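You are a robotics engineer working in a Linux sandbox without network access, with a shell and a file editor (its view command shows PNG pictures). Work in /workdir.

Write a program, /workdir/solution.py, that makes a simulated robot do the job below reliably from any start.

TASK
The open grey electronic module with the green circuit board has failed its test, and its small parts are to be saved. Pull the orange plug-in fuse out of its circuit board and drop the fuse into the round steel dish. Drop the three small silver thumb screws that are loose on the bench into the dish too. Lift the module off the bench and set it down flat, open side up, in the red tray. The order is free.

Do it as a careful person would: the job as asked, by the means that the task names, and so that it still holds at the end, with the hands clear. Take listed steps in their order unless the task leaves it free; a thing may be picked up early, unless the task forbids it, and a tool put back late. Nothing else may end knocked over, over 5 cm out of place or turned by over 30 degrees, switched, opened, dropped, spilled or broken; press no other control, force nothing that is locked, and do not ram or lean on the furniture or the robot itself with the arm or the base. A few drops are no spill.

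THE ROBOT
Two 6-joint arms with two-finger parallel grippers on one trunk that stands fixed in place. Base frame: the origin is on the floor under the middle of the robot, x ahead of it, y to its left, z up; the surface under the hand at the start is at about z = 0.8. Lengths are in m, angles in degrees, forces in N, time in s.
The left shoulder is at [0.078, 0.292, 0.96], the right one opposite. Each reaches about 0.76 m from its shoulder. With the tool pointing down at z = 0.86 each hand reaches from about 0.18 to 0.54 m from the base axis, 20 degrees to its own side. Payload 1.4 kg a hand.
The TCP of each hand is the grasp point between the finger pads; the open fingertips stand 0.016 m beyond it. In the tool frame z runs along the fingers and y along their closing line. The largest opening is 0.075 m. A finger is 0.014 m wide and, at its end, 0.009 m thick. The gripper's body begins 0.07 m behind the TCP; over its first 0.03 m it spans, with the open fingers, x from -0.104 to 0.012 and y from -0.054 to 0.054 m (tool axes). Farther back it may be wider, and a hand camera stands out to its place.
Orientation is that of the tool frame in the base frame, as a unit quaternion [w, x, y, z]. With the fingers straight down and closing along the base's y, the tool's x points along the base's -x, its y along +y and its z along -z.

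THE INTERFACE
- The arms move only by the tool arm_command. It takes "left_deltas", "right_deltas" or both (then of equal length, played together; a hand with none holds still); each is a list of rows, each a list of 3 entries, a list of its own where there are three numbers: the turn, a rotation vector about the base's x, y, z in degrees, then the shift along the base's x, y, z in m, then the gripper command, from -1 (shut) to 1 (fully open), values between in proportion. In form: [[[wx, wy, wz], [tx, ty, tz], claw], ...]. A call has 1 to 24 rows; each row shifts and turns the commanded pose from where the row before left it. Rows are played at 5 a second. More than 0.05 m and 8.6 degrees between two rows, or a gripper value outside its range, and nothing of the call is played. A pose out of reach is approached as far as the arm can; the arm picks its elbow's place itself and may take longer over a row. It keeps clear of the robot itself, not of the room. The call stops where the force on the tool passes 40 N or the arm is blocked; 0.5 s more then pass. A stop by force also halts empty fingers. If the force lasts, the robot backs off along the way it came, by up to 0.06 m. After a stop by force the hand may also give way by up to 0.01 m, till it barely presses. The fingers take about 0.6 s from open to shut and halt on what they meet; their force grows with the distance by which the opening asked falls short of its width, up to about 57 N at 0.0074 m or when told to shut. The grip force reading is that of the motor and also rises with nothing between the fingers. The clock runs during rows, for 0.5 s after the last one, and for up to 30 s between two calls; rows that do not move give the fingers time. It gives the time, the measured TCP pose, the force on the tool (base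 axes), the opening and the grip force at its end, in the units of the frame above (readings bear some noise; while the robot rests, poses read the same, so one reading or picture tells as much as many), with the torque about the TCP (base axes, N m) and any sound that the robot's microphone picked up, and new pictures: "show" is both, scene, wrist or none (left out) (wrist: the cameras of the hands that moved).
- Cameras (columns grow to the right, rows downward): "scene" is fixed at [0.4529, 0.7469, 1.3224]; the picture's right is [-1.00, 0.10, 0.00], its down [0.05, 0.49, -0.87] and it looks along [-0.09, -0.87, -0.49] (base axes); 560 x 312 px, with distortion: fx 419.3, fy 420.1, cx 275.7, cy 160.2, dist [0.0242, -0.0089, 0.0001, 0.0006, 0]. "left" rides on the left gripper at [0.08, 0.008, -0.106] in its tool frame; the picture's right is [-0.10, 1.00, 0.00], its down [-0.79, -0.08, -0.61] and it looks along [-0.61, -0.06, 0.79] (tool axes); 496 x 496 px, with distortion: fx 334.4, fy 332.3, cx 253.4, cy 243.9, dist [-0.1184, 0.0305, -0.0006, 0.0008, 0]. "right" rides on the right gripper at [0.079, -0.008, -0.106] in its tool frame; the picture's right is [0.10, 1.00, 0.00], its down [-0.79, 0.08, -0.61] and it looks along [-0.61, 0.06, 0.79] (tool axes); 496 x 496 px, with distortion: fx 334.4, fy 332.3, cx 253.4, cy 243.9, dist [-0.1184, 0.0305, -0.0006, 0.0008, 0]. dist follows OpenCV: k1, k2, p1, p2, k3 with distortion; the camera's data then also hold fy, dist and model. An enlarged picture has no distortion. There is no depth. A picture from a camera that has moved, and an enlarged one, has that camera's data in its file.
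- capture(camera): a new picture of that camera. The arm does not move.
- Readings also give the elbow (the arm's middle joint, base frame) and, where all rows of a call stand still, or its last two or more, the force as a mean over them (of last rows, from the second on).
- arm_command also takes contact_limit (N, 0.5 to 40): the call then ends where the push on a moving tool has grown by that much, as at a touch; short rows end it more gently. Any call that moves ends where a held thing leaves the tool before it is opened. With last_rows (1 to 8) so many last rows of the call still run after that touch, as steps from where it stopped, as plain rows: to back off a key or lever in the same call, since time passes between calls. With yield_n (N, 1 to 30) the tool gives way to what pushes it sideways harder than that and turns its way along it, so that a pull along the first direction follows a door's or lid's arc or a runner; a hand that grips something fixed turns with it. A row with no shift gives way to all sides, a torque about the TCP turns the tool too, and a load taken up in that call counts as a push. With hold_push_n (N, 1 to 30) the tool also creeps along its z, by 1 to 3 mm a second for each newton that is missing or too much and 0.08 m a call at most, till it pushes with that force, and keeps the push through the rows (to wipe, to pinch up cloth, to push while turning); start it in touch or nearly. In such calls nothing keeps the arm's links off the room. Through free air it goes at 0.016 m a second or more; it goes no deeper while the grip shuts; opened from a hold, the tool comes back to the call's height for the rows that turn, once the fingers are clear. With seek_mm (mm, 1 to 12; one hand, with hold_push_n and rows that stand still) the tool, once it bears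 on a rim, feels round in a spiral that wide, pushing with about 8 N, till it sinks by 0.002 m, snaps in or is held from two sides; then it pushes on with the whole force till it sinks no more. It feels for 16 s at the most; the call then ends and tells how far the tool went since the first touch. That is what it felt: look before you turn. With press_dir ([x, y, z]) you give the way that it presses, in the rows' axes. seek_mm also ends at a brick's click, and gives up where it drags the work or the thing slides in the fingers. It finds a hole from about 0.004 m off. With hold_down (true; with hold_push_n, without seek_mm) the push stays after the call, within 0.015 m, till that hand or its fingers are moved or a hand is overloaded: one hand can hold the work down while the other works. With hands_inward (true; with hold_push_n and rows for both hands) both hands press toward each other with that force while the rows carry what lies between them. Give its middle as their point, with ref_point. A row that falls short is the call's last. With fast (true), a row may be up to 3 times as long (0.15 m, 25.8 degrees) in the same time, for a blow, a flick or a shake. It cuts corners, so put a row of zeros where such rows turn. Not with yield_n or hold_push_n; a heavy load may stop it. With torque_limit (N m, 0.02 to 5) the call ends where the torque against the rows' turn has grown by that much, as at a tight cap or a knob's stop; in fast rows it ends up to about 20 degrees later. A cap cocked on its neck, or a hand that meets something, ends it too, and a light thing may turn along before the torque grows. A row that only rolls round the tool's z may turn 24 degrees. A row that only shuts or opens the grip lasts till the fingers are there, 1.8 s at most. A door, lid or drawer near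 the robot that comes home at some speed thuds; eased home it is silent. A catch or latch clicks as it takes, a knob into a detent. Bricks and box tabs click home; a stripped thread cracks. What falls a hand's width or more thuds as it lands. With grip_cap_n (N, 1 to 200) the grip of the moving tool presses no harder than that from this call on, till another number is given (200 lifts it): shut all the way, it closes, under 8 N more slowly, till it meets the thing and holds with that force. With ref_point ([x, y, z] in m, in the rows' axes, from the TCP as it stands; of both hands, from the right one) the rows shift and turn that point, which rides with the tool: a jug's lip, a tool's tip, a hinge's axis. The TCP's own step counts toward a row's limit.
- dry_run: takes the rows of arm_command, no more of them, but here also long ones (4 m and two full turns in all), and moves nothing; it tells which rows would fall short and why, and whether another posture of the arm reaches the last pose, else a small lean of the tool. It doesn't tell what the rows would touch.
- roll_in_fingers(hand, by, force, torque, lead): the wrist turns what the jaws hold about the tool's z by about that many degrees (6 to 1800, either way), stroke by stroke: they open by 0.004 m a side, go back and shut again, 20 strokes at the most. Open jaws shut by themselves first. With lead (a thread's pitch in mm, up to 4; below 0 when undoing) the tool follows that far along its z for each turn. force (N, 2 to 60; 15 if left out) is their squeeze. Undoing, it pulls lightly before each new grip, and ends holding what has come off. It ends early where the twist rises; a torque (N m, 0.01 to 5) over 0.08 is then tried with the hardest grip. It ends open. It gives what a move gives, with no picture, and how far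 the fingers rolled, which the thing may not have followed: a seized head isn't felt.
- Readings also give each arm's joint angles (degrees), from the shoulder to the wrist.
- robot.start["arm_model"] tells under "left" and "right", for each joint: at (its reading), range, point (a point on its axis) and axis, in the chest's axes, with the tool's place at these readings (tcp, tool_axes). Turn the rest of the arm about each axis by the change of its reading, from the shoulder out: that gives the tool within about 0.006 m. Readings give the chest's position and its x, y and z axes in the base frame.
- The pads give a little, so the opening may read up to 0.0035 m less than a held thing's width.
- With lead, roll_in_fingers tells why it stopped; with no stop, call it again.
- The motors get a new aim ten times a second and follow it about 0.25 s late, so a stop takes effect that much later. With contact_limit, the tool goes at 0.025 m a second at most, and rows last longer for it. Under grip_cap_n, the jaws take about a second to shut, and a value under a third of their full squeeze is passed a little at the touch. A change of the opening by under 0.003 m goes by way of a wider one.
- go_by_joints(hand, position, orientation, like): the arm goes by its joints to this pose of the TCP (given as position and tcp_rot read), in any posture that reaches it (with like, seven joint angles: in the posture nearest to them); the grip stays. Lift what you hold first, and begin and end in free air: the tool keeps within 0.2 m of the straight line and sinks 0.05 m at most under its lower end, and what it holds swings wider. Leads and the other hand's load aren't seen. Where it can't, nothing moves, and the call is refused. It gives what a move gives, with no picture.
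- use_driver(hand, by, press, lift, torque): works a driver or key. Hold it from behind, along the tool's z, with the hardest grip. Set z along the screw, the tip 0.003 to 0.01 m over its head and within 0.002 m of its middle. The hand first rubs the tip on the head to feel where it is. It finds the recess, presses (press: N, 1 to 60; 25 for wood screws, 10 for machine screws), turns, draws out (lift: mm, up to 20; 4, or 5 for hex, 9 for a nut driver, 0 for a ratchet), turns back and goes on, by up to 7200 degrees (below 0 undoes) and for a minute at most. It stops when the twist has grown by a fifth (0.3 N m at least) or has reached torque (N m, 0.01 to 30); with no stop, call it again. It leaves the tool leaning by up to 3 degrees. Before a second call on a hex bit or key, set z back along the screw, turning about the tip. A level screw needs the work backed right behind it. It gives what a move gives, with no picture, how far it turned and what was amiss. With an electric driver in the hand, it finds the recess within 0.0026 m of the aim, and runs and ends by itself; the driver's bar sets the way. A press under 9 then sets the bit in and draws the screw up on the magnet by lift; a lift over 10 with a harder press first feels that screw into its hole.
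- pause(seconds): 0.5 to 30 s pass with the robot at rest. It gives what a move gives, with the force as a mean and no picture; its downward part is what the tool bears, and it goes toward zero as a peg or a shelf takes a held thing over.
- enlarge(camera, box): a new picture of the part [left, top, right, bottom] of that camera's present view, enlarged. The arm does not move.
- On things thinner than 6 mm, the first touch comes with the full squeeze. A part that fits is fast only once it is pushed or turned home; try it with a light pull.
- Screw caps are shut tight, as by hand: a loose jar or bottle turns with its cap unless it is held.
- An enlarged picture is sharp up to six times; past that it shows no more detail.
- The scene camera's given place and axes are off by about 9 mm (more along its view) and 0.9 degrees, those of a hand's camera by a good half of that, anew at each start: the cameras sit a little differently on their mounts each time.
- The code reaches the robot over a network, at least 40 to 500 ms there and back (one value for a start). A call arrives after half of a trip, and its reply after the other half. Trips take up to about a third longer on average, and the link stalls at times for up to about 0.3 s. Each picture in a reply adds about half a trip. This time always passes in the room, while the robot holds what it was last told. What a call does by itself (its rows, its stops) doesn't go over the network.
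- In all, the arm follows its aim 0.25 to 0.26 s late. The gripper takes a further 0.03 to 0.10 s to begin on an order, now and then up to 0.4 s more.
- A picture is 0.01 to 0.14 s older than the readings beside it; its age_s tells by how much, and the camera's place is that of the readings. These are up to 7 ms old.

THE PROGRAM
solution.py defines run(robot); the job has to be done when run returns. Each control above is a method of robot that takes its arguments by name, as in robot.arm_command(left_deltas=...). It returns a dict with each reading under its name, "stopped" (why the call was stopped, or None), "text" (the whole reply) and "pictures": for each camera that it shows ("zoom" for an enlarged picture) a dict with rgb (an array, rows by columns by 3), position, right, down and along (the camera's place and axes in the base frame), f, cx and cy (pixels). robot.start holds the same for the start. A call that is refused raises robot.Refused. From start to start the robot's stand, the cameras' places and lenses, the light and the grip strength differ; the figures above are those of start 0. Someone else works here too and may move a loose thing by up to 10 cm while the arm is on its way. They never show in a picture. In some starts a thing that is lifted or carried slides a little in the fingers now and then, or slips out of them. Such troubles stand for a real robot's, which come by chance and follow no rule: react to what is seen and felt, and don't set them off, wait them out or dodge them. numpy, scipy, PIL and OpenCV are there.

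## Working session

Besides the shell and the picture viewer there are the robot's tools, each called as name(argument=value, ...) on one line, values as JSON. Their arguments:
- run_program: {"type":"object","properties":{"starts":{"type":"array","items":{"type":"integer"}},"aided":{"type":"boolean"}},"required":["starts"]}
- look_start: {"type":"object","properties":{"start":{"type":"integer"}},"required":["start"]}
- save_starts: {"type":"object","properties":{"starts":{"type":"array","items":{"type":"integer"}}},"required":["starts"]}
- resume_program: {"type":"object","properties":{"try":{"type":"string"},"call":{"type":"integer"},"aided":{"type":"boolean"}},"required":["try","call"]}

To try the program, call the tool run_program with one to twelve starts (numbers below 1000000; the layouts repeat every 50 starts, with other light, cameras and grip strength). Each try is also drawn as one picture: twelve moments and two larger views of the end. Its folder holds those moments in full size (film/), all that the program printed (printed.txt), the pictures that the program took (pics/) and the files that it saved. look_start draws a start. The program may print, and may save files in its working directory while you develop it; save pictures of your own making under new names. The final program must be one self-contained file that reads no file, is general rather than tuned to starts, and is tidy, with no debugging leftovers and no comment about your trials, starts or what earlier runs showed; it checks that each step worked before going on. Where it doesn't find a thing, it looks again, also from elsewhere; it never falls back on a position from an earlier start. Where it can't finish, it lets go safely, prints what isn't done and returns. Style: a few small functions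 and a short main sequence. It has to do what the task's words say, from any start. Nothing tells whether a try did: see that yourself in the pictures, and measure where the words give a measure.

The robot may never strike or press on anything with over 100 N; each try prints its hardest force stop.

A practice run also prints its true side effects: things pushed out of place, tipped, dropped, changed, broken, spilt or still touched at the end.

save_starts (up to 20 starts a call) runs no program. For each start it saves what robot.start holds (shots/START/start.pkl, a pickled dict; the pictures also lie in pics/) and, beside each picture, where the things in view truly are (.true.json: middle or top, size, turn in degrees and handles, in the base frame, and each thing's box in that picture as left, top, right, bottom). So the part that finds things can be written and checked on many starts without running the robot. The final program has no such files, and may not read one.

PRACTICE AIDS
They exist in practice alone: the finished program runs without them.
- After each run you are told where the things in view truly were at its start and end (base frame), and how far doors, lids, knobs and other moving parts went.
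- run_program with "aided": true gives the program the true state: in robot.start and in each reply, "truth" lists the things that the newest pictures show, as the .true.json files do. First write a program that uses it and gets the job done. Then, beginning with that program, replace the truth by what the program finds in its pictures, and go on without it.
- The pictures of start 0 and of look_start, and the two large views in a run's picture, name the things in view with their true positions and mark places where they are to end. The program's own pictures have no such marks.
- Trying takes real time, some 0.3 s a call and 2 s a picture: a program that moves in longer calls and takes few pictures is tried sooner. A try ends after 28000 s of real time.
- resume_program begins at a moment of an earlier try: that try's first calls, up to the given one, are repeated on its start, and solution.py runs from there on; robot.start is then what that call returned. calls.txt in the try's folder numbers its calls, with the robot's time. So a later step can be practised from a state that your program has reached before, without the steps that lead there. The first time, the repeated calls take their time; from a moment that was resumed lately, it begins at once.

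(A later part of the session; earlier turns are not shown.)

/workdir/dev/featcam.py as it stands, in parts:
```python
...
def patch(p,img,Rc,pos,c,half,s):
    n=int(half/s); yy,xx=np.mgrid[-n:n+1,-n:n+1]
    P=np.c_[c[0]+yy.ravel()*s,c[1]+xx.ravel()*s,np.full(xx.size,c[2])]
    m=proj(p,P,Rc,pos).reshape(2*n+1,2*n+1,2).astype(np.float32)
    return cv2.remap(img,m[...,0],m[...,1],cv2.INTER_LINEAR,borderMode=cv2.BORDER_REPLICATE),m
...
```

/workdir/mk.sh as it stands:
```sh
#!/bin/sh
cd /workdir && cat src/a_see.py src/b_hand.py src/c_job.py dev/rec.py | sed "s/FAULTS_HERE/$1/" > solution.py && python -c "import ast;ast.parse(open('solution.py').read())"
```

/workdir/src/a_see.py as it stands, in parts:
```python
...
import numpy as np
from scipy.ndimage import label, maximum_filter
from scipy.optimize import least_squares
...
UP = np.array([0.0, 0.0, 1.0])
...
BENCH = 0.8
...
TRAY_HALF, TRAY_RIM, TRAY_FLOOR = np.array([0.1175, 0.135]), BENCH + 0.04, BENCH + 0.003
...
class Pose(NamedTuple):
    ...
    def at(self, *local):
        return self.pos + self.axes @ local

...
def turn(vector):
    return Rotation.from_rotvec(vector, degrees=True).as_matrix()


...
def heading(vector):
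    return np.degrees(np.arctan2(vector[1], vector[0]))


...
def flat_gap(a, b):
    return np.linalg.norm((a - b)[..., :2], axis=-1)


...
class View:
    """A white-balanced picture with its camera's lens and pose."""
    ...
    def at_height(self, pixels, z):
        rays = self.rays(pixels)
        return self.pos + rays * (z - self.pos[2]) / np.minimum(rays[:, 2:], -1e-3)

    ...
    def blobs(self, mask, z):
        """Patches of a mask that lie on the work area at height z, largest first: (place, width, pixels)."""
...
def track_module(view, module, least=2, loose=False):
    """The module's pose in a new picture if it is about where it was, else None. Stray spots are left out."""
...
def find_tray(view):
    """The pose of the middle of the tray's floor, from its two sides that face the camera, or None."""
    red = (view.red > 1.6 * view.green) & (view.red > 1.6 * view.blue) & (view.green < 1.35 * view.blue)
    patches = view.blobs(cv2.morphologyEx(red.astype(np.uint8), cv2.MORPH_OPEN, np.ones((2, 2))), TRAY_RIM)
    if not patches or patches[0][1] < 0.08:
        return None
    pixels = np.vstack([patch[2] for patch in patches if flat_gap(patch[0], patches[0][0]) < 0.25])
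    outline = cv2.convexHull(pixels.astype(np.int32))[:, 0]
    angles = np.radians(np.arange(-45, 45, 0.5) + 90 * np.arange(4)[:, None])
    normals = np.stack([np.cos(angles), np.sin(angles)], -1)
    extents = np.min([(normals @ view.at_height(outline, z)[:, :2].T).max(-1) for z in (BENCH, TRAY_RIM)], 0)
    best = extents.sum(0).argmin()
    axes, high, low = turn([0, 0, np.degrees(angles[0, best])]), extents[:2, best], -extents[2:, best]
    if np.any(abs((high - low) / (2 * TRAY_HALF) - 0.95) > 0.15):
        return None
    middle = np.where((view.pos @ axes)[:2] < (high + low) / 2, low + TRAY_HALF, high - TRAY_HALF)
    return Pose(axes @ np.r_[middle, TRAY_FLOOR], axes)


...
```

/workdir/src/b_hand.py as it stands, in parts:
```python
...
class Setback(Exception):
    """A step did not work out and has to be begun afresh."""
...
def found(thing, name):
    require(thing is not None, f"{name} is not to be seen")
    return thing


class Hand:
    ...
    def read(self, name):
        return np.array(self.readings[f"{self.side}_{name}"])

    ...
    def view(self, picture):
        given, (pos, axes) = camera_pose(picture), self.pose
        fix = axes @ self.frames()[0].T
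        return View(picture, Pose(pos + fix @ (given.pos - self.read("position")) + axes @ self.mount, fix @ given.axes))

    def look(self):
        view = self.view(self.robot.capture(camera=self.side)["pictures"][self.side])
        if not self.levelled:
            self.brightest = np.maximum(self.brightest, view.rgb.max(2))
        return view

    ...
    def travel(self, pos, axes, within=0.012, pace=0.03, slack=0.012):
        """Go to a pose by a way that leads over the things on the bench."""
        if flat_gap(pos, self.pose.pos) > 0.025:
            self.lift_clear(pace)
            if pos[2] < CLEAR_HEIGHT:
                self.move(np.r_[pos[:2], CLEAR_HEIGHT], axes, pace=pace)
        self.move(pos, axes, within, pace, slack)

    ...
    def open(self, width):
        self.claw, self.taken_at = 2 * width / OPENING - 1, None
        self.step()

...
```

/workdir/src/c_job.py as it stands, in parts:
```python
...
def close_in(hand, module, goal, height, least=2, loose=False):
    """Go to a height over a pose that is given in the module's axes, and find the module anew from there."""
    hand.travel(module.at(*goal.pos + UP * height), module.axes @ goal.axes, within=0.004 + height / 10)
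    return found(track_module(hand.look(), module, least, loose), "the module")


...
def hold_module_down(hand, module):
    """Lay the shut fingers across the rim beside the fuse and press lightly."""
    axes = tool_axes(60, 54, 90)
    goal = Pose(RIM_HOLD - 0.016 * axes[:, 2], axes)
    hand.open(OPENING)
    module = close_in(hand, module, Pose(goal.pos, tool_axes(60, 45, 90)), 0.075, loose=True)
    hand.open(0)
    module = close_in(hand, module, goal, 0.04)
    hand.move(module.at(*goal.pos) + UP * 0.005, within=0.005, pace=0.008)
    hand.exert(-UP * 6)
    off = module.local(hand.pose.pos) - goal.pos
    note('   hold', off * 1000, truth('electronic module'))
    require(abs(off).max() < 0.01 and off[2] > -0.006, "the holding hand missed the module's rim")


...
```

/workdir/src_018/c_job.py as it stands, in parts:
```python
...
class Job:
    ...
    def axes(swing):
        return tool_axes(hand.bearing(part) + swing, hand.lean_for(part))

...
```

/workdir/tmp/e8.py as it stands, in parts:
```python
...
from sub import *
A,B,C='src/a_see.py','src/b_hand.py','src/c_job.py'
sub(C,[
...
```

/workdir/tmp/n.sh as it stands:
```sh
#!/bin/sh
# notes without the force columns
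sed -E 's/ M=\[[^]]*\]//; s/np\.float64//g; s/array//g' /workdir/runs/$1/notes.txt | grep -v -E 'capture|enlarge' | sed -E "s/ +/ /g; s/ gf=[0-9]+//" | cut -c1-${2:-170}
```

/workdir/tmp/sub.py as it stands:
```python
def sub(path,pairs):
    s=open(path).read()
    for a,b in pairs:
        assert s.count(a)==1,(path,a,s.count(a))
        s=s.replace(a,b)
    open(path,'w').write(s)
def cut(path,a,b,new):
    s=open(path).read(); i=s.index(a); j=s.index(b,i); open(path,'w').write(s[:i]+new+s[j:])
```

View /workdir/tmp/a.png

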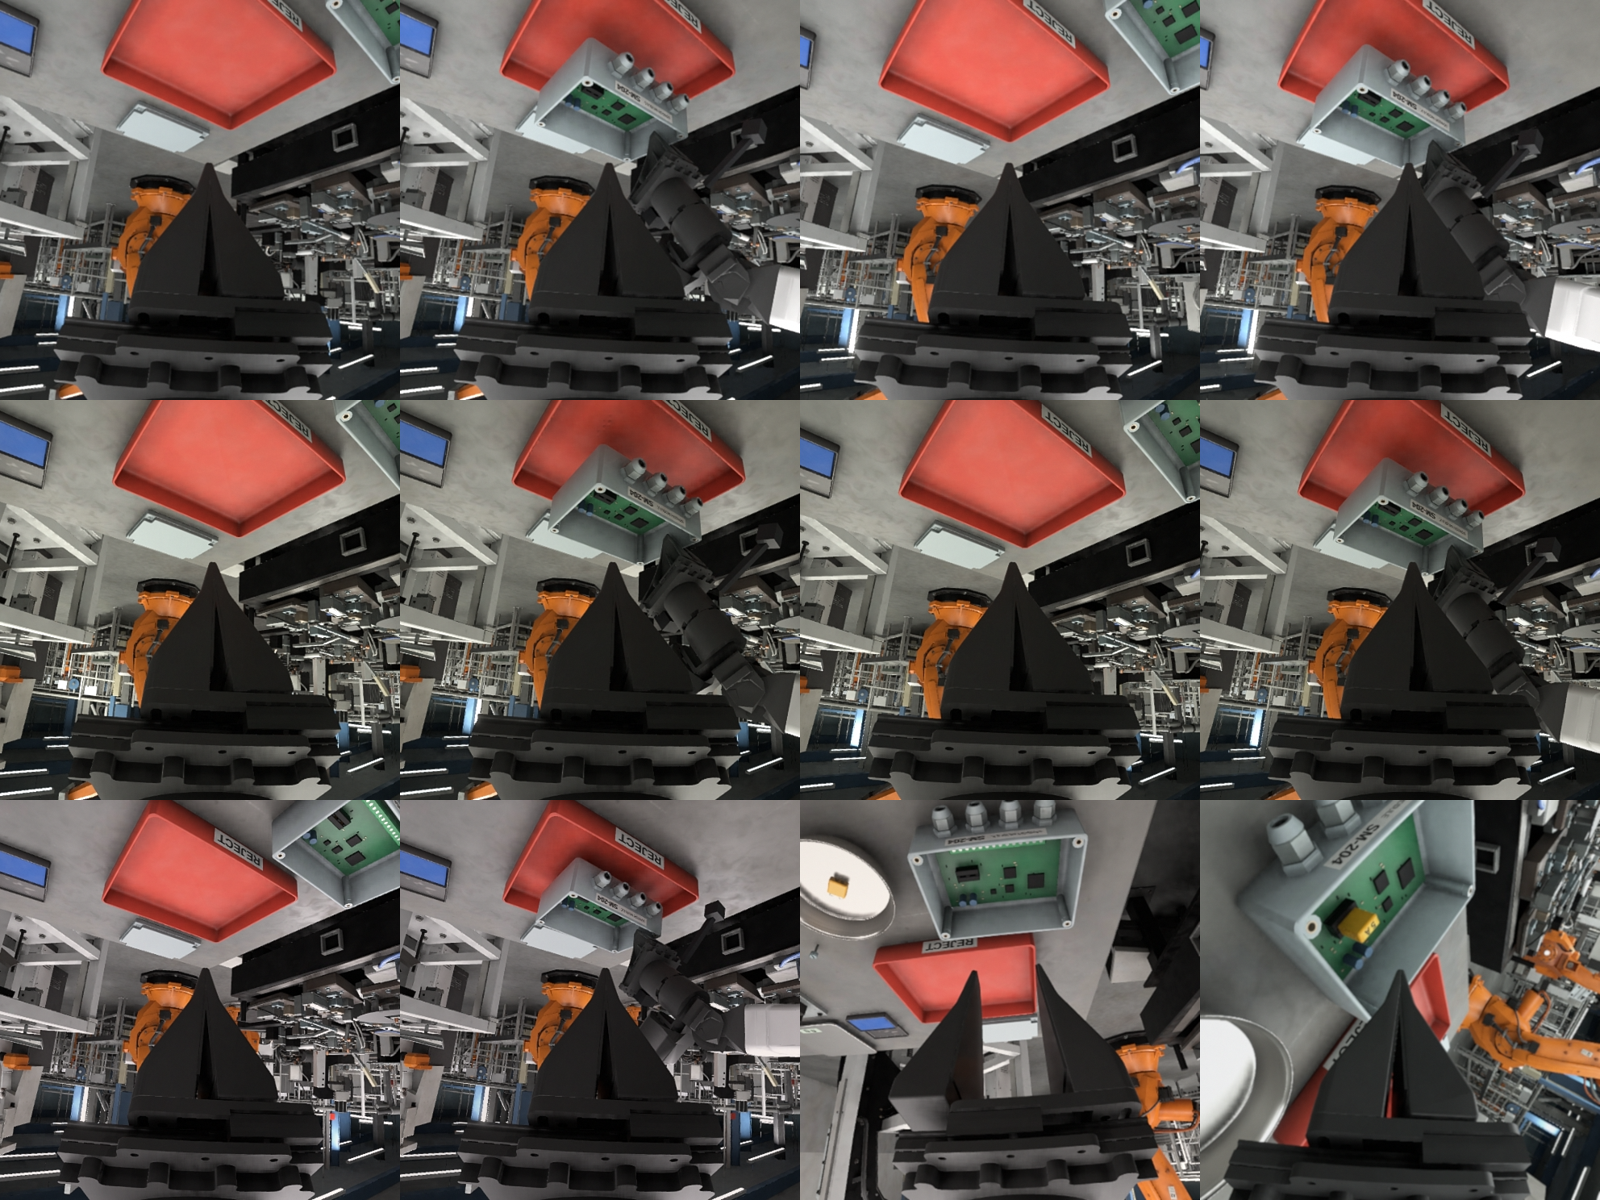

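```bash
cd /workdir; cat > tmp/tr.py <<'E'
import sys,json,glob; sys.path.insert(0,'tmp')
import numpy as np
from PIL import Image
note=lambda *a:None
exec(open('src/a_see.py').read())
def load(r,n):
    p=json.load(open(f'runs/{r}/pics/{n}.json')); p['rgb']=np.array(Image.open(f'runs/{r}/pics/{n}.png').convert('RGB')); return p
if __name__=='__main__':
  for a in sys.argv[1:]:
    r,n=a.split(':'); view=View(load(r,n))
    red = (view.red > 1.6 * view.green) & (view.red > 1.6 * view.blue) & (view.green < 1.35 * view.blue)
    patches = view.blobs(cv2.morphologyEx(red.astype(np.uint8), cv2.MORPH_OPEN, np.ones((2, 2))), TRAY_RIM)
    pixels = np.vstack([patch[2] for patch in patches if flat_gap(patch[0], patches[0][0]) < 0.25])
    outline = cv2.convexHull(pixels.astype(np.int32))[:, 0]
    angles = np.radians(np.arange(-45, 45, 0.5) + 90 * np.arange(4)[:, None])
    normals = np.stack([np.cos(angles), np.sin(angles)], -1)
    extents = np.min([(normals @ view.at_height(outline, z)[:, :2].T).max(-1) for z in (BENCH, TRAY_RIM)], 0)
    print(a,(extents.sum(0)[::10]*1000).round(), -45+extents.sum(0).argmin()/2)
    t=find_tray(view); print(t and (t.pos.round(3),round(heading(t.axes[:,0]),1)))
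E
python tmp/tr.py 023_start41:086_right 023_start41:101_right 023_start41:131_right 023_start46:087_right 023_start46:102_right 023_start46:132_right 023_start40:112_right; ./mk.sh
```

```text
023_start41:086_right [576. 579. 578. 572. 563. 549. 531. 509. 484. 479. 498. 517. 533. 546.
 556. 561. 562. 569.] -1.5
(array([0.624, 0.066, 0.803]), np.float64(-1.5))
023_start41:101_right [492. 504. 512. 517. 518. 515. 508. 497. 483. 476. 479. 483. 484. 482.
 477. 468. 461. 476.] 34.0
None
023_start41:131_right [505. 516. 523. 526. 525. 520. 511. 498. 482. 473. 481. 487. 490. 491.
 487. 480. 477. 491.] -1.5
(array([0.623, 0.064, 0.803]), np.float64(-1.5))
023_start46:087_right [681. 684. 683. 677. 667. 648. 626. 599. 569. 549. 561. 591. 615. 635.
 650. 661. 667. 673.] 1.0
None
023_start46:102_right [552. 566. 577. 583. 586. 580. 573. 561. 547. 532. 535. 546. 552. 554.
 552. 547. 538. 533.] 39.0
None
023_start46:132_right [573. 586. 594. 599. 597. 591. 581. 568. 550. 538. 550. 563. 570. 574.
 574. 570. 561. 557.] 0.5
(array([0.65 , 0.093, 0.803]), np.float64(0.5))
023_start40:112_right [707. 714. 715. 709. 699. 684. 665. 642. 621. 617. 632. 651. 661. 667.
 668. 666. 680. 696.] 0.5
None
```

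run_program(starts=[40], aided=true)

```text
start 40: the program ran to its end; ended at 386 s after 221 calls; force stops 0; side effects: none; picture: runs/024_start40/film.png
truly, at the start (base frame, m): electronic module middle [0.488, 0.17, 0.83], turned -90.0 degrees; plug-in fuse middle [0.496, 0.13, 0.828], turned -90.0 degrees; steel parts dish middle [0.48, -0.04, 0.821], turned -90.0 degrees; lid thumb screw middle [0.43, -0.17, 0.813], turned -90.0 degrees; lid thumb screw middle [0.51, -0.18, 0.813], turned -90.0 degrees; lid thumb screw middle [0.59, -0.16, 0.813], turned -90.0 degrees; reject tray middle [0.73, 0.07, 0.82], turned -90.0 degrees; left bench drawer middle [0.47, -0.15, 0.675], slid to 0.0 (shut 0.0, open 0.36)
truly, at the end (base frame, m): electronic module middle [0.724, 0.075, 0.834], turned -89.0 degrees; plug-in fuse middle [0.482, -0.047, 0.819], turned -138.0 degrees; steel parts dish middle [0.48, -0.04, 0.821], turned -90.0 degrees; lid thumb screw middle [0.445, -0.069, 0.82], turned -40.0 degrees; lid thumb screw middle [0.456, -0.081, 0.82], turned -39.0 degrees; lid thumb screw middle [0.522, -0.011, 0.823], turned -44.0 degrees; reject tray middle [0.73, 0.07, 0.82], turned -90.0 degrees; left bench drawer middle [0.47, -0.15, 0.675], slid to 0.0 (shut 0.0, open 0.36)
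truly, parts that move: left bench drawer slides from 0 (shut) to 360 (open) mm: 0 at the start, 0 to 0 on the way, 0 at the end; contact pins slides from 0 (shut) to 2 (open) mm: -0 at the start, -0 to -0 on the way, -0 at the end; bench scale tare button slides from 0 (shut) to 2 (open) mm: -0 at the start, -0 to -0 on the way, -0 at the end
Setback: the left arm stopped in row 7 (left hand): the arm was blocked; the commanded pose is now the measured one
```

```bash
cd /workdir; sh tmp/n.sh 024_start40 230 | sed -n '/== stow_module/,/== save_loose/p'
```

```text
== stow_module
 #73 t=127 L d=[142.0, -177.0, 36.0] p=[413.3, 161.9, 1045.1] rv=[-0.9, -23.5, 0.5] F=[-4.5, 3.0, -2.7] op=35.5 
 search left module [0.5081 0.1699 0.86 ] [0.5012 0.1815 0.825 ]
 module left [0.5079 0.1695 0.8608] [-0.0482 0.0504 1.243 ] [([0.488, 0.17, 0.83], -90.0, 0)]
 #76 t=132 L d=[-135.0, 179.0, -46.0] p=[282.9, 342.3, 1000.4] rv=[-0.6, -17.4, 0.7] F=[2.8, -0.1, 1.1] op=35.5 
 #77 t=136 R d=[200.0, 308.0, 77.0] p=[484.4, -47.3, 1088.4] rv=[13.1, -40.0, 27.1] F=[-5.0, -4.1, -5.4] op=0.1 
 search right tray [0.68 0.07 0.865] [0.7479 0.0709 0.803 ]
 #79 t=138 R d=[4.0, 0.0, 11.0] p=[487.6, -46.1, 1098.4] rv=[14.2, -41.1, 26.7] F=[-4.3, -1.7, -2.6] op=0.1 
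 search right tray [0.7479 0.0709 0.865 ] [0.749 0.0668 0.803 ]
 #81 t=140 L d=[0.0, 0.0, 0.0] p=[282.1, 341.9, 1000.1] rv=[-0.8, -17.2, 0.5] F=[1.2, -0.5, 2.2] op=31.7 
 #82 t=143 L d=[210.0, -82.0, -77.0] p=[485.7, 260.4, 920.1] rv=[0.0, -32.4, 1.7] F=[-4.5, 1.1, 0.3] op=31.7 
 track 3 0.1 [0.5089 0.1665 0.8622] [-0.1 0.2 1. ]
 #84 t=146 L d=[6.0, -7.0, -29.0] p=[496.6, 253.4, 889.4] rv=[-1.1, -56.6, 1.6] F=[3.2, 0.7, -0.1] op=31.7 
 #85 t=148 L d=[-8.0, 1.0, -34.0] p=[489.5, 253.9, 861.4] rv=[-1.2, -57.5, 1.6] F=[0.2, 0.9, 2.1] op=31.7 
 #86 t=149 L d=[-1.0, 0.0, -6.0] p=[488.0, 253.1, 854.4] rv=[-0.8, -56.5, 1.4] F=[-0.6, 1.4, 1.9] op=31.7 
 #87 t=151 L d=[0.0, 0.0, 0.0] p=[487.9, 253.6, 854.1] rv=[-0.6, -56.6, 1.4] F=[-2.0, 1.4, 1.7] op=4.0 
 #88 t=153 L d=[18.0, -6.0, 27.0] p=[488.8, 252.9, 855.6] rv=[-0.8, -57.0, 1.4] F=[1.1, 1.1, -2.0] op=4.0 
 #89 t=156 L d=[0.0, 0.0, 68.0] p=[482.0, 256.0, 902.5] rv=[-0.1, -54.3, 1.2] F=[0.3, 0.8, -8.1] op=4.0 
 #90 t=157 L d=[7.0, -3.0, 21.0] p=[490.1, 254.9, 920.7] rv=[-0.1, -56.7, 1.2] F=[2.4, -0.2, -7.4] op=4.0 
 steered [([0.489, 0.171, 0.892], -90.0, 1)]
 #91 t=163 L d=[242.0, -96.0, 6.0] p=[739.5, 158.3, 931.6] rv=[-1.4, -59.1, -0.7] F=[-18.3, 4.4, -5.9] op=4.0 
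 steered [([0.722, 0.082, 0.866], -92.0, 3)]
 track 2 7.4 [0.7479 0.0722 0.9316] [ 1. -0.3 -2.2]
 watch tray [0.7483 0.0677 0.803 ] -0.5 module [-0.0005 0.0045 0.1286] [ 1. -0.3 -1.7] [([0.731, 0.08, 0.897], -92.0, 2)]
 #94 t=167 L d=[-2.0, -0.0, -50.0] p=[733.4, 158.6, 861.8] rv=[-1.1, -56.7, 1.6] F=[-1.9, 0.1, -0.8] op=4.0 {'stopped in row 7 (left hand)': 'the arm was blocked; the commanded pose is now the measured one', 'stopped': 'stopped in
SETBACK the left arm stopped in row 7 (left hand): the arm was blocked; the commanded pose is now the measured one
 #95 t=170 L d=[0.0, 0.0, 58.0] p=[717.0, 165.5, 882.7] rv=[1.3, -50.4, -0.1] F=[-15.4, 3.3, -5.6] op=4.0 
 #96 t=172 L d=[17.0, -7.0, 36.0] p=[734.2, 160.6, 907.5] rv=[0.5, -55.2, 0.6] F=[-12.0, 3.1, -5.6] op=4.0 
 #97 t=173 L d=[-1.0, -2.0, 12.0] p=[734.2, 159.8, 905.7] rv=[-0.2, -55.8, 1.8] F=[14.4, -3.3, -3.8] op=4.0 
 #98 t=175 L d=[-1.0, -1.0, 14.0] p=[733.7, 157.8, 915.9] rv=[-1.1, -56.4, 1.6] F=[11.5, -2.4, -3.9] op=4.0 
 #99 t=181 L d=[-246.0, 95.0, 4.0] p=[486.9, 248.7, 946.4] rv=[-2.3, -57.4, 2.5] F=[5.3, -1.1, -3.8] op=4.0 
 #100 t=182 L d=[1.0, 4.0, -26.0] p=[485.8, 251.9, 932.0] rv=[-1.3, -57.9, 1.2] F=[0.9, -0.6, -2.8] op=4.0 
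 #101 t=184 L d=[2.0, 1.0, -12.0] p=[485.5, 253.7, 918.0] rv=[-1.1, -56.2, 1.0] F=[-0.6, -0.2, -2.6] op=4.0 
 #102 t=187 L d=[3.0, -1.0, -64.0] p=[488.2, 254.6, 858.5] rv=[-0.7, -56.9, 1.3] F=[0.6, -0.7, -2.3] op=4.0 
 #103 t=188 L d=[0.0, 0.0, 0.0] p=[501.2, 250.1, 873.1] rv=[-2.8, -61.3, 2.6] F=[0.2, 0.0, -2.6] op=32.1 
 #104 t=190 L d=[0.0, 0.0, 47.0] p=[507.5, 248.9, 928.4] rv=[-3.3, -63.2, 2.7] F=[0.2, 0.4, -3.0] op=32.1 
 #105 t=193 L d=[-233.0, 95.0, 77.0] p=[276.1, 342.4, 1010.1] rv=[-1.2, -17.8, 1.0] F=[0.6, -0.3, -2.0] op=32.1 
 #106 t=197 R d=[-221.0, -293.0, -82.0] p=[270.9, -338.3, 1020.0] rv=[3.5, -20.5, -2.0] F=[2.8, 0.0, 2.2] op=0.1 
 #107 t=200 L d=[141.0, -178.0, 34.0] p=[415.7, 164.6, 1047.2] rv=[-0.7, -24.0, 0.5] F=[-4.2, 2.7, -3.4] op=32.1 
 search left module [0.5079 0.1695 0.86 ] [0.5 0.1815 0.825 ]
 module left [0.5072 0.17 0.8603] [-0.0786 -0.1174 0.8743] [([0.487, 0.17, 0.83], -90.0, 0)]
 #110 t=204 L d=[-138.0, 177.0, -48.0] p=[282.1, 341.0, 1000.8] rv=[-1.0, -17.6, 0.5] F=[2.7, -0.6, 2.3] op=32.1 
 #111 t=208 R d=[232.0, 277.0, 74.0] p=[499.7, -62.8, 1093.3] rv=[13.6, -42.6, 25.0] F=[-5.1, -3.1, -3.8] op=0.1 
 search right tray [0.749 0.0668 0.865 ] [0.7466 0.0699 0.803 ]
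 #113 t=210 L d=[0.0, 0.0, 0.0] p=[281.8, 341.1, 1000.6] rv=[-1.0, -17.6, 0.5] F=[2.0, -0.7, 1.9] op=32.1 
 #114 t=213 L d=[210.0, -81.0, -78.0] p=[486.4, 259.7, 920.1] rv=[-0.3, -32.6, 1.2] F=[-3.9, 0.7, -0.4] op=32.1 
 track 3 0.1 [0.5077 0.1665 0.8622] [-0.2 0.2 0.6]
 #116 t=216 L d=[5.0, -6.0, -29.0] p=[494.2, 254.3, 889.6] rv=[-0.7, -56.2, 1.3] F=[2.8, 0.0, -0.1] op=32.1 
 #117 t=218 L d=[-6.0, -0.0, -35.0] p=[489.6, 253.4, 860.6] rv=[-0.7, -57.1, 1.3] F=[0.3, -0.7, 1.7] op=32.1 
 #118 t=220 L d=[-2.0, 1.0, -6.0] p=[488.0, 253.8, 855.1] rv=[-0.7, -56.5, 1.3] F=[0.5, 0.3, 2.7] op=32.1 
 #119 t=221 L d=[0.0, 0.0, 0.0] p=[488.2, 254.5, 854.8] rv=[-0.6, -56.5, 1.3] F=[0.0, -0.2, 2.6] op=3.6 
 #120 t=224 L d=[18.0, -6.0, 27.0] p=[489.0, 254.3, 856.3] rv=[-0.8, -56.6, 1.4] F=[-0.2, -0.4, -2.5] op=3.6 
 #121 t=226 L d=[0.0, 0.0, 68.0] p=[480.6, 256.1, 904.8] rv=[-0.2, -54.2, 1.3] F=[-0.3, 0.2, -7.3] op=3.6 
 #122 t=228 L d=[9.0, -2.0, 19.0] p=[489.8, 255.6, 919.1] rv=[0.0, -55.9, 1.0] F=[0.7, 0.2, -7.3] op=3.6 
 steered [([0.487, 0.171, 0.89], -90.0, 2)]
 #123 t=233 L d=[240.0, -93.0, 8.0] p=[735.8, 165.0, 925.5] rv=[-0.6, -57.9, -0.4] F=[-17.4, 5.2, -7.3] op=3.6 
 steered [([0.724, 0.087, 0.874], -92.0, 3)]
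 track 3 1.9 [0.7608 0.0847 0.922 ] [ 1. -1.2 -2.3]
 watch tray [0.7471 0.0696 0.803 ] -0.5 module [0.0136 0.0152 0.119 ] [ 1. -1.2 -1.8] [([0.731, 0.085, 0.896], -92.0, 2)]
 #126 t=237 L d=[-3.0, -11.0, -40.0] p=[730.2, 154.7, 873.5] rv=[-0.1, -55.5, 1.3] F=[6.6, -1.7, -4.2] op=3.6 
 steered [([0.726, 0.076, 0.839], -90.0, 2)]
 track 3 0.4 [0.7566 0.0739 0.8646] [ 0.7 1.9 -0.9]
 watch tray [0.7471 0.0697 0.803 ] -0.5 module [0.0095 0.0043 0.0616] [ 0.7 1.9 -0.4] [([0.726, 0.075, 0.839], -90.0, 2)]
 #129 t=240 L d=[0.0, 0.0, -5.0] p=[732.0, 153.9, 871.4] rv=[-0.2, -56.0, 1.4] F=[9.8, -2.0, -4.9] op=3.6 
 #130 t=242 L d=[-18.0, 6.0, -27.0] p=[725.6, 155.0, 868.9] rv=[-0.4, -55.0, 1.9] F=[10.0, -2.3, -4.1] op=3.6 
 down [([0.723, 0.075, 0.838], -89.0, 2)]
 #131 t=244 L d=[0.0, 0.0, 0.0] p=[731.6, 152.5, 894.0] rv=[-1.4, -57.9, 2.4] F=[8.1, -1.7, -0.3] op=24.7 
 #132 t=246 L d=[-10.0, 0.0, 60.0] p=[722.0, 152.4, 954.1] rv=[-1.6, -58.2, 2.3] F=[-2.2, 1.7, -2.4] op=24.7 
 #133 t=251 L d=[-447.0, 191.0, 51.0] p=[277.6, 341.0, 1013.6] rv=[-1.2, -18.1, 1.2] F=[2.9, -0.5, 0.9] op=24.7 
 track 4 0.9 [0.7542 0.0747 0.8591] [-0.8 0.2 0.1]
 watch tray [0.7472 0.0691 0.803 ] -0.5 module [0.007 0.0056 0.0561] [-0.8 0.2 0.6] [([0.724, 0.075, 0.834], -89.0, 0)]
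 #136 t=256 R d=[-233.0, -278.0, -77.0] p=[272.5, -340.4, 1015.1] rv=[3.1, -19.9, -1.4] F=[1.4, 0.3, 1.5] op=0.1 
== save_loose_parts
```

```bash
cd /workdir; cat > tmp/cmd.py <<'E'
import sys,pickle,numpy as np
from scipy.spatial.transform import Rotation as R
np.set_printoptions(precision=1,suppress=True,linewidth=200)
L=pickle.load(open(f'runs/{sys.argv[1]}/log.pkl','rb')); a,b=int(sys.argv[2]),int(sys.argv[3]); h='left'
p=np.array(L[0][2][h+'_position']); q=R.from_quat(L[0][2][h+'_tcp_rot'],scalar_first=True)
for i,(n,kw,r) in enumerate(L):
    if n=='arm_command' and h+'_deltas' in kw:
        for w,t,c in kw[h+'_deltas']: p=p+t; q=R.from_rotvec(w,degrees=True)*q
        m=np.array(r[h+'_position']); mq=R.from_quat(r[h+'_tcp_rot'],scalar_first=True)
        if a<=i<=b: print(i,'cmd',p*1000,'off',(p-m)*1000,(q*mq.inv()).as_rotvec(degrees=True),'J',r[h+'_joint angles'],r['stopped'] and r['text'][:400], [k for k in r if 'joints allow' in k or 'short' in k])
        if r['stopped']: p,q=m,mq
E
python tmp/cmd.py 024_start40 84 132; grep -l blocked runs/*/notes.txt runs/*/printed.txt
```

```text
84 cmd [495.8 253.1 891.8] off [-0.8 -0.3  2.4] [ 0.5 -0.5 -0.3] J [7.9, 10.7, 0.0, 132.7, -19.8, 96.4, 6.1] None ["left joints allow a turn about the tool's z of"]
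85 cmd [487.7 253.7 857.4] off [-1.8 -0.2 -4. ] [ 0.6  0.4 -0.2] J [8.0, 14.4, 0.0, 137.5, -29.1, 96.4, 6.2] None ["left joints allow a turn about the tool's z of"]
86 cmd [486.5 253.7 851. ] off [-1.5  0.6 -3.4] [ 0.3  0.3 -0.3] J [8.3, 15.4, 0.0, 137.5, -29.2, 96.8, 6.1] None ["left joints allow a turn about the tool's z of"]
87 cmd [486.5 253.7 851. ] off [-1.4  0.1 -3.1] [ 0.1  0.4 -0.4] J [8.3, 15.4, 0.0, 137.5, -29.2, 97.0, 6.0] None ["left joints allow a turn about the tool's z of"]
88 cmd [505.  247.6 877.8] off [16.2 -5.3 22.2] [-2.2 -5.2 -0.2] J [8.3, 15.3, 0.0, 137.6, -29.6, 96.8, 6.2] None ["left joints allow a turn about the tool's z of"]
89 cmd [505.  247.7 945.7] off [23.  -8.3 43.2] [-2.8 -8.1 -0.3] J [8.1, 6.2, 0.0, 132.2, -12.3, 97.0, 5.8] None ["left joints allow a turn about the tool's z of"]
90 cmd [512.3 244.6 966.4] off [ 22.2 -10.3  45.7] [-3.4 -8.6 -0.5] J [8.2, 5.0, 0.0, 130.6, -12.0, 97.3, 5.6] None ["left joints allow a turn about the tool's z of"]
91 cmd [754.3 148.4 972.2] off [14.8 -9.9 40.6] [-4.  -6.5 -0.4] J [13.8, 66.7, 0.0, 30.4, 24.4, 100.3, 7.3] None ["left joints allow a turn about the tool's z of"]
94 cmd [752.1 148.1 922.1] off [ 18.7 -10.5  60.3] [-4.  -8.7 -0.5] J [14.0, 67.4, 0.0, 43.2, 13.3, 101.4, 9.5] t: 167.3
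left_position: [0.7334, 0.1586, 0.8618]
left_tcp_rot: [0.475, -0.013, 0.88, -0.009]
left_wrist_force: [-1.9, 0.1, -0.8]
left_mean force: [17.03, -4.11, -5.21]
left_moment: [0.01, -0.23, -0.02]
left_opening: 0.004
left_gripper_force: 58.7
left_joint angles: [14.0, 67.4, 0.0, 43.2, 13.3, 101.4, 9.5]
left_elbow: [0.3165, 0.2357, 1.0617]
right_position: [0.4882, -0.0458, 1.0993]
right_tcp_rot ["left joints allow a turn about the tool's z of"]
95 cmd [733.4 158.6 919.7] off [16.4 -6.9 37. ] [-2.7 -6.3  0.4] J [14.0, 68.5, 0.0, 32.1, 30.0, 101.9, 8.4] None ["left joints allow a turn about the tool's z of"]
96 cmd [750.7 151.5 955.9] off [16.5 -9.1 48.4] [-4.4 -7.9  0.5] J [14.1, 71.7, 0.0, 23.2, 30.8, 102.2, 8.5] None ["left joints allow a turn about the tool's z of"]
97 cmd [750.2 149.4 967.8] off [ 16.  -10.4  62.1] [-4.9 -8.8  0.1] J [14.1, 69.5, 0.0, 28.5, 27.1, 102.2, 9.6] None ["left joints allow a turn about the tool's z of"]
98 cmd [749.6 148.1 981.7] off [15.9 -9.7 65.8] [-5.  -9.1  0.1] J [14.0, 68.1, 0.0, 29.2, 27.0, 101.3, 9.7] None ["left joints allow a turn about the tool's z of"]
99 cmd [503.8 242.8 985.5] off [16.9 -5.9 39.1] [-3.4 -8.1 -0.2] J [8.6, 1.1, 0.0, 128.7, -7.0, 96.5, 7.8] None ["left joints allow a turn about the tool's z of"]
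100 cmd [504.7 247.1 959. ] off [18.9 -4.8 27. ] [-3.3 -6.6 -0.1] J [8.3, 2.4, 0.0, 131.4, -11.4, 96.4, 6.1] None ["left joints allow a turn about the tool's z of"]
101 cmd [506.6 248.4 947. ] off [21.1 -5.3 29. ] [-3.3 -6.9  0.5] J [8.0, 4.4, 0.0, 131.6, -12.0, 96.1, 5.8] None ["left joints allow a turn about the tool's z of"]
102 cmd [509.2 247.8 883.4] off [21.  -6.8 24.9] [-3.4 -6.5  0.5] J [8.0, 14.7, 0.0, 137.4, -28.6, 96.7, 5.9] None ["left joints allow a turn about the tool's z of"]
103 cmd [509.2 247.8 883.4] off [ 8.  -2.3 10.3] [-1.1 -2.   0.3] J [8.0, 14.6, 0.0, 137.5, -33.3, 96.0, 7.4] None ["left joints allow a turn about the tool's z of"]
104 cmd [509.2 247.8 930.6] off [ 1.7 -1.1  2.2] [-0.7 -0.1  0.4] J [7.9, 6.7, 0.0, 132.6, -22.3, 95.7, 7.4] None ["left joints allow a turn about the tool's z of"]
105 cmd [ 275.7  343.1 1007.8] off [-0.4  0.7 -2.3] [ 0.1 -0.1  0.3] J [-12.6, -17.4, 0.0, 111.9, 68.2, 85.2, -10.8] None ["left joints allow a turn about the tool's z of"]
107 cmd [ 416.3  164.9 1041.7] off [ 0.6  0.3 -5.5] [0.7 0.6 0.4] J [22.1, 13.8, 0.0, 74.1, 69.4, 98.3, 20.8] None ["left joints allow a turn about the tool's z of"]
110 cmd [278.5 341.6 994.1] off [-3.6  0.6 -6.7] [0.2 0.7 0.1] J [-11.7, -16.3, 0.0, 113.2, 66.0, 85.5, -10.6] None ["left joints allow a turn about the tool's z of"]
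113 cmd [278.5 341.6 994.1] off [-3.3  0.5 -6.5] [0.2 0.7 0.1] J [-11.7, -16.3, 0.0, 113.3, 66.0, 85.5, -10.6] None ["left joints allow a turn about the tool's z of"]
114 cmd [488.1 261.  915.6] off [ 1.7  1.3 -4.5] [0.4 0.4 0.6] J [6.0, 16.0, 0.0, 103.2, 28.3, 93.1, 6.2] None ["left joints allow a turn about the tool's z of"]
116 cmd [492.8 255.3 887. ] off [-1.4  1.  -2.6] [ 0.3 -0.1  0.2] J [7.9, 10.3, 0.0, 132.8, -19.0, 96.6, 5.9] None ["left joints allow a turn about the tool's z of"]
117 cmd [486.6 255.  852.2] off [-3.   1.6 -8.4] [0.3 0.9 0.1] J [8.2, 14.5, 0.0, 137.2, -28.5, 96.8, 5.9] None ["left joints allow a turn about the tool's z of"]
118 cmd [484.8 255.6 846.4] off [-3.2  1.8 -8.7] [0.3 1.1 0.1] J [8.2, 15.3, 0.0, 137.3, -28.8, 96.8, 5.9] None ["left joints allow a turn about the tool's z of"]
119 cmd [484.8 255.6 846.4] off [-3.4  1.1 -8.4] [0.2 1.1 0.1] J [8.0, 15.3, 0.0, 137.3, -28.8, 96.7, 5.9] None ["left joints allow a turn about the tool's z of"]
120 cmd [503.1 249.5 873.1] off [14.1 -4.8 16.8] [-2.1 -4.7  0.2] J [8.0, 15.2, 0.0, 137.3, -28.9, 96.6, 6.0] None ["left joints allow a turn about the tool's z of"]
121 cmd [503.2 249.6 941.1] off [22.6 -6.5 36.3] [-2.5 -7.3  0. ] J [8.0, 5.6, 0.0, 132.1, -11.5, 96.9, 5.9] None ["left joints allow a turn about the tool's z of"]
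122 cmd [512.  247.7 960.3] off [22.2 -7.9 41.2] [-3.3 -8.2 -0. ] J [8.1, 5.3, 0.0, 130.1, -11.0, 97.1, 5.4] None ["left joints allow a turn about the tool's z of"]
123 cmd [751.9 155.  968.4] off [ 16.1 -10.   42.9] [-4.3 -7.   0.3] J [13.4, 65.6, 0.0, 33.0, 24.1, 100.6, 7.1] None ["left joints allow a turn about the tool's z of"]
126 cmd [749.3 144.2 928.5] off [ 19.1 -10.5  55. ] [-4.7 -8.3  0.7] J [14.6, 67.9, 0.0, 38.7, 18.8, 102.4, 9.6] None ["left joints allow a turn about the tool's z of"]
129 cmd [749.3 144.2 923.9] off [17.3 -9.7 52.5] [-4.5 -7.8  0.6] J [14.6, 68.0, 0.0, 39.3, 17.6, 102.4, 9.6] None ["left joints allow a turn about the tool's z of"]
130 cmd [731.  150.2 897.2] off [ 5.4 -4.8 28.3] [-1.6 -2.9  0.3] J [14.7, 66.5, 0.0, 42.1, 17.4, 102.5, 10.4] None ["left joints allow a turn about the tool's z of"]
131 cmd [731.  150.2 897.2] off [-0.6 -2.3  3.2] [-0.5 -0.   0.3] J [14.7, 64.8, 0.0, 41.8, 16.4, 102.3, 10.7] None ["left joints allow a turn about the tool's z of"]
132 cmd [721.  150.2 957.2] off [-1.  -2.2  3.1] [-0.5  0.3  0.4] J [14.9, 60.5, 0.0, 36.6, 25.5, 102.3, 10.7] None ["left joints allow a turn about the tool's z of"]
runs/006_start3/notes.txt
runs/015_start15/notes.txt
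runs/016_start27/notes.txt
runs/019_start32/notes.txt
runs/024_start40/notes.txt
runs/015_start15/printed.txt
runs/016_start27/printed.txt
runs/019_start32/printed.txt
runs/023_start40/printed.txt
runs/024_start40/printed.txt
```

```bash
cd /workdir; for r in 015_start15 016_start27 019_start32; do echo == $r; grep -B5 -m1 'SETBACK.*blocked' runs/$r/notes.txt | cut -c1-200; n=$(grep -m1 'blocked' runs/$r/notes.txt | sed -E 's/ *#([0-9]+).*/\1/'); python tmp/cmd.py $r $((n-4)) $n | grep cmd | cut -c1-150; done; grep -H 'reject tray middle' runs/*/printed.txt | head -3; python - <<'E'
import pickle
L=pickle.load(open('/workdir/runs/024_start40/log.pkl','rb'))
print(L[94][2]['text'][-900:])
E
```

```text
== 015_start15
  #183 t=279 L d=[7.0, -2.0, 20.0] p=[490.4, 245.9, 913.6] rv=[0.9, -52.7, 2.5] F=[-0.3, 0.6, -7.7] M=[0.45, -0.13, -0.01] op=3.8 gf=54 
   steered [([0.489, 0.162, 0.889], -89.0, 5)]
  #184 t=284 L d=[233.0, -86.0, 6.0] p=[732.5, 160.9, 933.1] rv=[-0.6, -56.6, 1.9] F=[-12.5, 4.6, -5.3] M=[0.39, -0.21, -0.05] op=3.8 gf=54 
  #185 t=285 L d=[-9.0, -1.0, -13.0] p=[716.8, 161.8, 893.4] rv=[0.6, -49.8, 2.1] F=[-5.9, 2.2, -5.0] M=[0.28, -0.01, 0.02] op=3.8 gf=54 
  #186 t=288 L d=[6.0, -1.0, 26.0] p=[719.3, 163.8, 893.5] rv=[1.1, -50.3, 2.0] F=[-6.1, 1.3, -2.6] M=[0.03, -0.15, 0.01] op=3.7 gf=54 {'stopped in row 5 (left hand)': 'the arm was blocked; the comman
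SETBACK the left arm stopped in row 5 (left hand): the arm was blocked; the commanded pose is now the measured one
182 cmd [505.7 239.1 937.2] off [23.2 -8.2 40.2] [-3.4 -7.5 -0.2] J [10.2, 8.3, 0.0, 128.6, -7.2, 100.0, 8.0] None ["left joints allow a turn about th
183 cmd [512.9 236.8 956.9] off [22.5 -9.1 43.3] [-4.  -8.2 -0.1] J [10.2, 7.3, 0.0, 126.6, -6.0, 99.9, 8.1] None ["left joints allow a turn about the
184 cmd [745.7 151.2 962.9] off [13.2 -9.7 29.8] [-3.9 -5.   0.1] J [14.0, 69.3, 0.0, 23.1, 32.0, 102.0, 9.7] None ["left joints allow a turn about th
185 cmd [736.5 150.7 949.4] off [ 19.7 -11.1  56. ] [-4.3 -8.6 -0. ] J [14.2, 72.8, 0.0, 20.7, 37.9, 102.2, 11.0] None ["left joints allow a turn abou
186 cmd [742.9 149.3 975.7] off [ 23.6 -14.5  82.2] [ -5.3 -11.7  -0.7] J [14.1, 72.9, 0.0, 20.6, 37.2, 102.5, 10.4] t: 287.6
== 016_start27
  #78 t=135 L d=[-0.0, -0.0, 66.0] p=[483.8, 246.1, 892.5] rv=[0.2, -53.1, 1.9] F=[-0.2, 0.7, -7.7] M=[0.36, -0.16, 0.03] op=3.9 gf=51 
  #79 t=137 L d=[8.0, -4.0, 20.0] p=[491.3, 243.3, 908.4] rv=[-1.1, -54.8, 3.0] F=[-0.5, 0.2, -6.2] M=[0.48, -0.04, 0.05] op=3.9 gf=51 
   steered [([0.483, 0.158, 0.889], -91.0, 2)]
  #80 t=142 L d=[234.0, -90.0, 7.0] p=[733.9, 153.9, 907.3] rv=[-3.0, -55.8, 1.0] F=[-12.4, 3.6, -6.3] M=[0.42, -0.09, 0.02] op=3.9 gf=51 
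  #81 t=144 L d=[-8.0, -0.0, 9.0] p=[709.5, 162.5, 871.3] rv=[0.1, -48.7, -0.6] F=[0.6, 0.9, -1.7] M=[0.35, -0.03, -0.01] op=4.1 gf=51 {'stopped in row 4 (left hand)': 'the arm was blocked; the comman
SETBACK the left arm stopped in row 4 (left hand): the arm was blocked; the commanded pose is now the measured one
77 cmd [508.3 238.3 867.8] off [16.7 -3.5 20.6] [-1.  -5.   0.1] J [10.0, 17.7, 0.0, 136.3, -29.8, 98.5, 8.7] None ["left joints allow a turn about th
78 cmd [508.2 238.1 933.4] off [24.4 -8.  40.9] [-3.3 -7.6  0.3] J [10.0, 8.6, 0.0, 131.2, -12.4, 99.0, 7.6] None ["left joints allow a turn about the
79 cmd [515.8 233.7 953.7] off [24.5 -9.6 45.3] [-4.1 -8.5  0.2] J [9.8, 7.5, 0.0, 129.5, -11.4, 98.4, 8.8] None ["left joints allow a turn about the 
80 cmd [750.  143.8 961.2] off [ 16.1 -10.1  53.9] [-4.5 -8.1  0.4] J [13.8, 68.5, 0.0, 30.1, 25.9, 99.3, 10.0] None ["left joints allow a turn about 
81 cmd [741.6 143.4 969.7] off [ 32.1 -19.1  98.4] [ -7.9 -15.1   0.7] J [13.9, 67.1, 0.0, 36.4, 28.6, 100.2, 8.7] t: 144.3
== 019_start32
  #325 t=572 L d=[-0.0, -0.0, -44.0] p=[694.9, 191.3, 862.0] rv=[0.0, -57.4, 2.5] F=[0.1, 1.0, 2.0] M=[0.05, 0.1, -0.01] op=32.2 gf=0 
  #326 t=578 L d=[0.0, 0.0, 0.0] p=[695.2, 193.5, 861.7] rv=[0.6, -57.6, 2.4] F=[0.2, 0.3, 2.7] M=[-0.07, 0.17, -0.2] op=7.3 gf=51 
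  #327 t=580 L d=[18.0, -7.0, 41.0] p=[696.2, 193.1, 863.9] rv=[0.2, -58.1, 2.5] F=[0.4, 0.3, -1.6] M=[0.14, 0.13, -0.22] op=7.3 gf=51 
  #328 t=583 L d=[-0.0, 0.0, 61.0] p=[690.6, 193.6, 881.4] rv=[1.0, -54.1, 2.6] F=[0.3, 0.7, -8.7] M=[0.26, -0.34, 0.02] op=7.6 gf=51 
  #329 t=585 L d=[6.0, -1.0, 43.0] p=[680.6, 200.7, 881.9] rv=[3.9, -50.2, 0.2] F=[0.2, 0.1, -3.8] M=[0.1, -0.08, 0.12] op=7.7 gf=51 {'stopped in row 6 (left hand)': 'the arm was blocked (hand on some
SETBACK the left arm stopped in row 6 (left hand): the arm was blocked (hand on something outside); the commanded pose is now the measured one
325 cmd [700.7 191.2 829.2] off [  5.8  -0.1 -32.8] [0.9 2.  0.3] J [12.0, 53.4, 0.0, 70.8, -0.9, 101.3, 8.7] None ["left joints allow a turn about th
326 cmd [700.7 191.2 829.2] off [  5.5  -2.3 -32.5] [0.3 2.3 0.1] J [12.0, 53.4, 0.0, 71.0, -1.3, 101.7, 8.2] None ["left joints allow a turn about th
327 cmd [718.8 184.5 869.7] off [22.6 -8.6  5.8] [-2.5 -4.1  0.3] J [11.9, 53.1, 0.0, 71.3, -1.9, 101.4, 8.4] None ["left joints allow a turn about th
328 cmd [718.8 184.5 930.4] off [28.2 -9.1 49. ] [-2.7 -8.   0. ] J [12.0, 52.4, 0.0, 65.7, 8.5, 101.6, 8.9] None ["left joints allow a turn about the
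329 cmd [725.1 183.9 973. ] off [ 44.5 -16.8  91.1] [ -6.5 -15.8  -0. ] J [12.0, 52.6, 0.0, 62.6, 15.7, 102.8, 6.5] t: 585.1
[0.475, -0.013, 0.88, -0.009]
left_wrist_force: [-1.9, 0.1, -0.8]
left_mean force: [17.03, -4.11, -5.21]
left_moment: [0.01, -0.23, -0.02]
left_opening: 0.004
left_gripper_force: 58.7
left_joint angles: [14.0, 67.4, 0.0, 43.2, 13.3, 101.4, 9.5]
left_elbow: [0.3165, 0.2357, 1.0617]
right_position: [0.4882, -0.0458, 1.0993]
right_tcp_rot: [0.348, -0.225, 0.902, 0.12]
right_wrist_force: [1.7, 0.2, 1.7]
right_mean force: [-2.79, -1.65, -2.32]
right_moment: [-0.01, -0.02, 0.06]
right_opening: 0.0001
right_gripper_force: 45.0
right_joint angles: [29.7, 26.5, 0.0, 51.9, 58.4, 87.8, 2.6]
right_elbow: [0.1792, -0.2314, 1.1963]
left joints allow a turn about the tool's z of: [130.0, -110.0]
chest position: [-0.0, -0.0, 0.9599]
chest axes: [[1.0, 0.0, 0.0], [0.0, 1.0, 0.0], [0.0, 0.0, 1.0]]
stops so far: 1
stopped in row 7 (left hand): the arm was blocked; the commanded pose is now the measured one
```

```bash
cd /workdir; cp -r src src_023; python - <<'E'
import sys; sys.path.insert(0,'tmp')
from sub import *
sub('src/a_see.py',[('''    best = extents.sum(0).argmin()
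    axes, high, low = turn([0, 0, np.degrees(angles[0, best])]), extents[:2, best], -extents[2:, best]
    if np.any(abs((high - low) / (2 * TRAY_HALF) - 0.95) > 0.15):
        return None
''','''    sized = np.all(abs((extents[:2] + extents[2:]).T / (2 * TRAY_HALF) - 0.95) < 0.15, axis=1)
    snug = np.flatnonzero(sized & (extents.sum(0) == minimum_filter(extents.sum(0), 13)))
    if not len(snug):
        return None
    best = snug[extents.sum(0)[snug].argmin()]
    axes, high, low = turn([0, 0, np.degrees(angles[0, best])]), extents[:2, best], -extents[2:, best]
'''),('import label, maximum_filter','import label, maximum_filter, minimum_filter')])
sub('src/c_job.py',[('''    """Go to a height over a pose that is given in the module's axes, and find the module anew from there."""
    hand.travel(module.at(*goal.pos + UP * height), module.axes @ goal.axes, within=0.004 + height / 10)
    return found(track_module(hand.look(), module, least, loose), "the module")
''','''    """Go to a height over a pose that is given in the module's axes; find the module anew from there or higher up."""
    for rise in (height, height + 0.025):
        hand.travel(module.at(*goal.pos + UP * rise), module.axes @ goal.axes, within=0.004 + rise / 10)
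        seen = track_module(hand.look(), module, least, loose)
        if seen is not None:
            return seen
    raise Setback("the module is not to be seen where it was")
'''),('''    module = close_in(hand, module, goal, 0.04)
''','''    module = close_in(hand, module, goal, 0.04, least=1)
''')])
E
python tmp/tr.py 023_start41:086_right 023_start41:101_right 023_start41:131_right 023_start46:087_right 023_start46:102_right 023_start46:132_right 023_start40:112_right | grep -v -E '^(023| )'; cat tmp/data.py; cat tmp/t1.py | head -40; du -sh runs; df -h . | tail -1
```

```text
(array([0.624, 0.066, 0.803]), np.float64(-1.5))
(array([0.623, 0.066, 0.803]), np.float64(-1.5))
(array([0.623, 0.064, 0.803]), np.float64(-1.5))
None
(array([0.656, 0.091, 0.803]), np.float64(1.0))
(array([0.65 , 0.093, 0.803]), np.float64(0.5))
None
import pickle, glob, numpy as np, cv2, sys
np.set_printoptions(precision=4, suppress=True, linewidth=200)
def pics(run):
    out=[]
    for name,kw,r in pickle.load(open(run+'/log.pkl','rb')):
        for cam,p in (r.get('pictures') or {}).items(): out.append((cam,p,r))
    return out
def start(run): return pickle.load(open(run+'/log.pkl','rb'))[0][2]
def truth(r,name): return [np.array(t['centre']) for t in r.get('truth',[]) if t['name']==name]
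def mont(ims,cols,out,S=None):
    if S: ims=[cv2.resize(i,(S,int(S*i.shape[0]/i.shape[1])),interpolation=cv2.INTER_AREA if i.shape[1]>S else cv2.INTER_NEAREST) for i in ims]
    ims=[np.clip(i,0,255).astype(np.uint8) for i in ims]
    ims=[cv2.cvtColor(i,cv2.COLOR_GRAY2RGB) if i.ndim==2 else i for i in ims]
    H=max(i.shape[0] for i in ims); W=max(i.shape[1] for i in ims)
    ims=[cv2.copyMakeBorder(i,0,H-i.shape[0]+1,0,W-i.shape[1]+1,0) for i in ims]
    while len(ims)%cols: ims.append(ims[0]*0)
    cv2.imwrite(out,np.vstack([np.hstack(ims[i:i+cols]) for i in range(0,len(ims),cols)])[...,::-1])
import sys,time; sys.path.insert(0,'tmp')
from data import *
note=lambda *a: print(*a)
exec(open('src/a_see.py').read())
log=pickle.load(open('runs/021_start32/log.pkl','rb'))
k=193
p=log[k][2]['pictures']['zoom']; v=View(p); near=np.array([0.64,0.12,0.86])
print([t for t in log[k][2]['truth'] if 'module' in t['name']])
for slant in ([0, 0, 0], [0, -22, 0], [-22, 0, 0], [22, 0, 0], [0, 22, 0]):
    rim=Pose(near+UP*0.02*any(slant),turn(slant))
    print(slant,insert_pixels(v,rim).round().tolist(), [(c,round(m,1),q.pos) for c,m,q in match_inserts(v,rim)][:2])
m=find_module(v,np.array([0.6805,0.1327,0.86])); print(m and (m.pos,turn_between(np.eye(3),m.axes)))
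6.3G	runs
/dev/vda        252G  7.9G   74G  10% /
```

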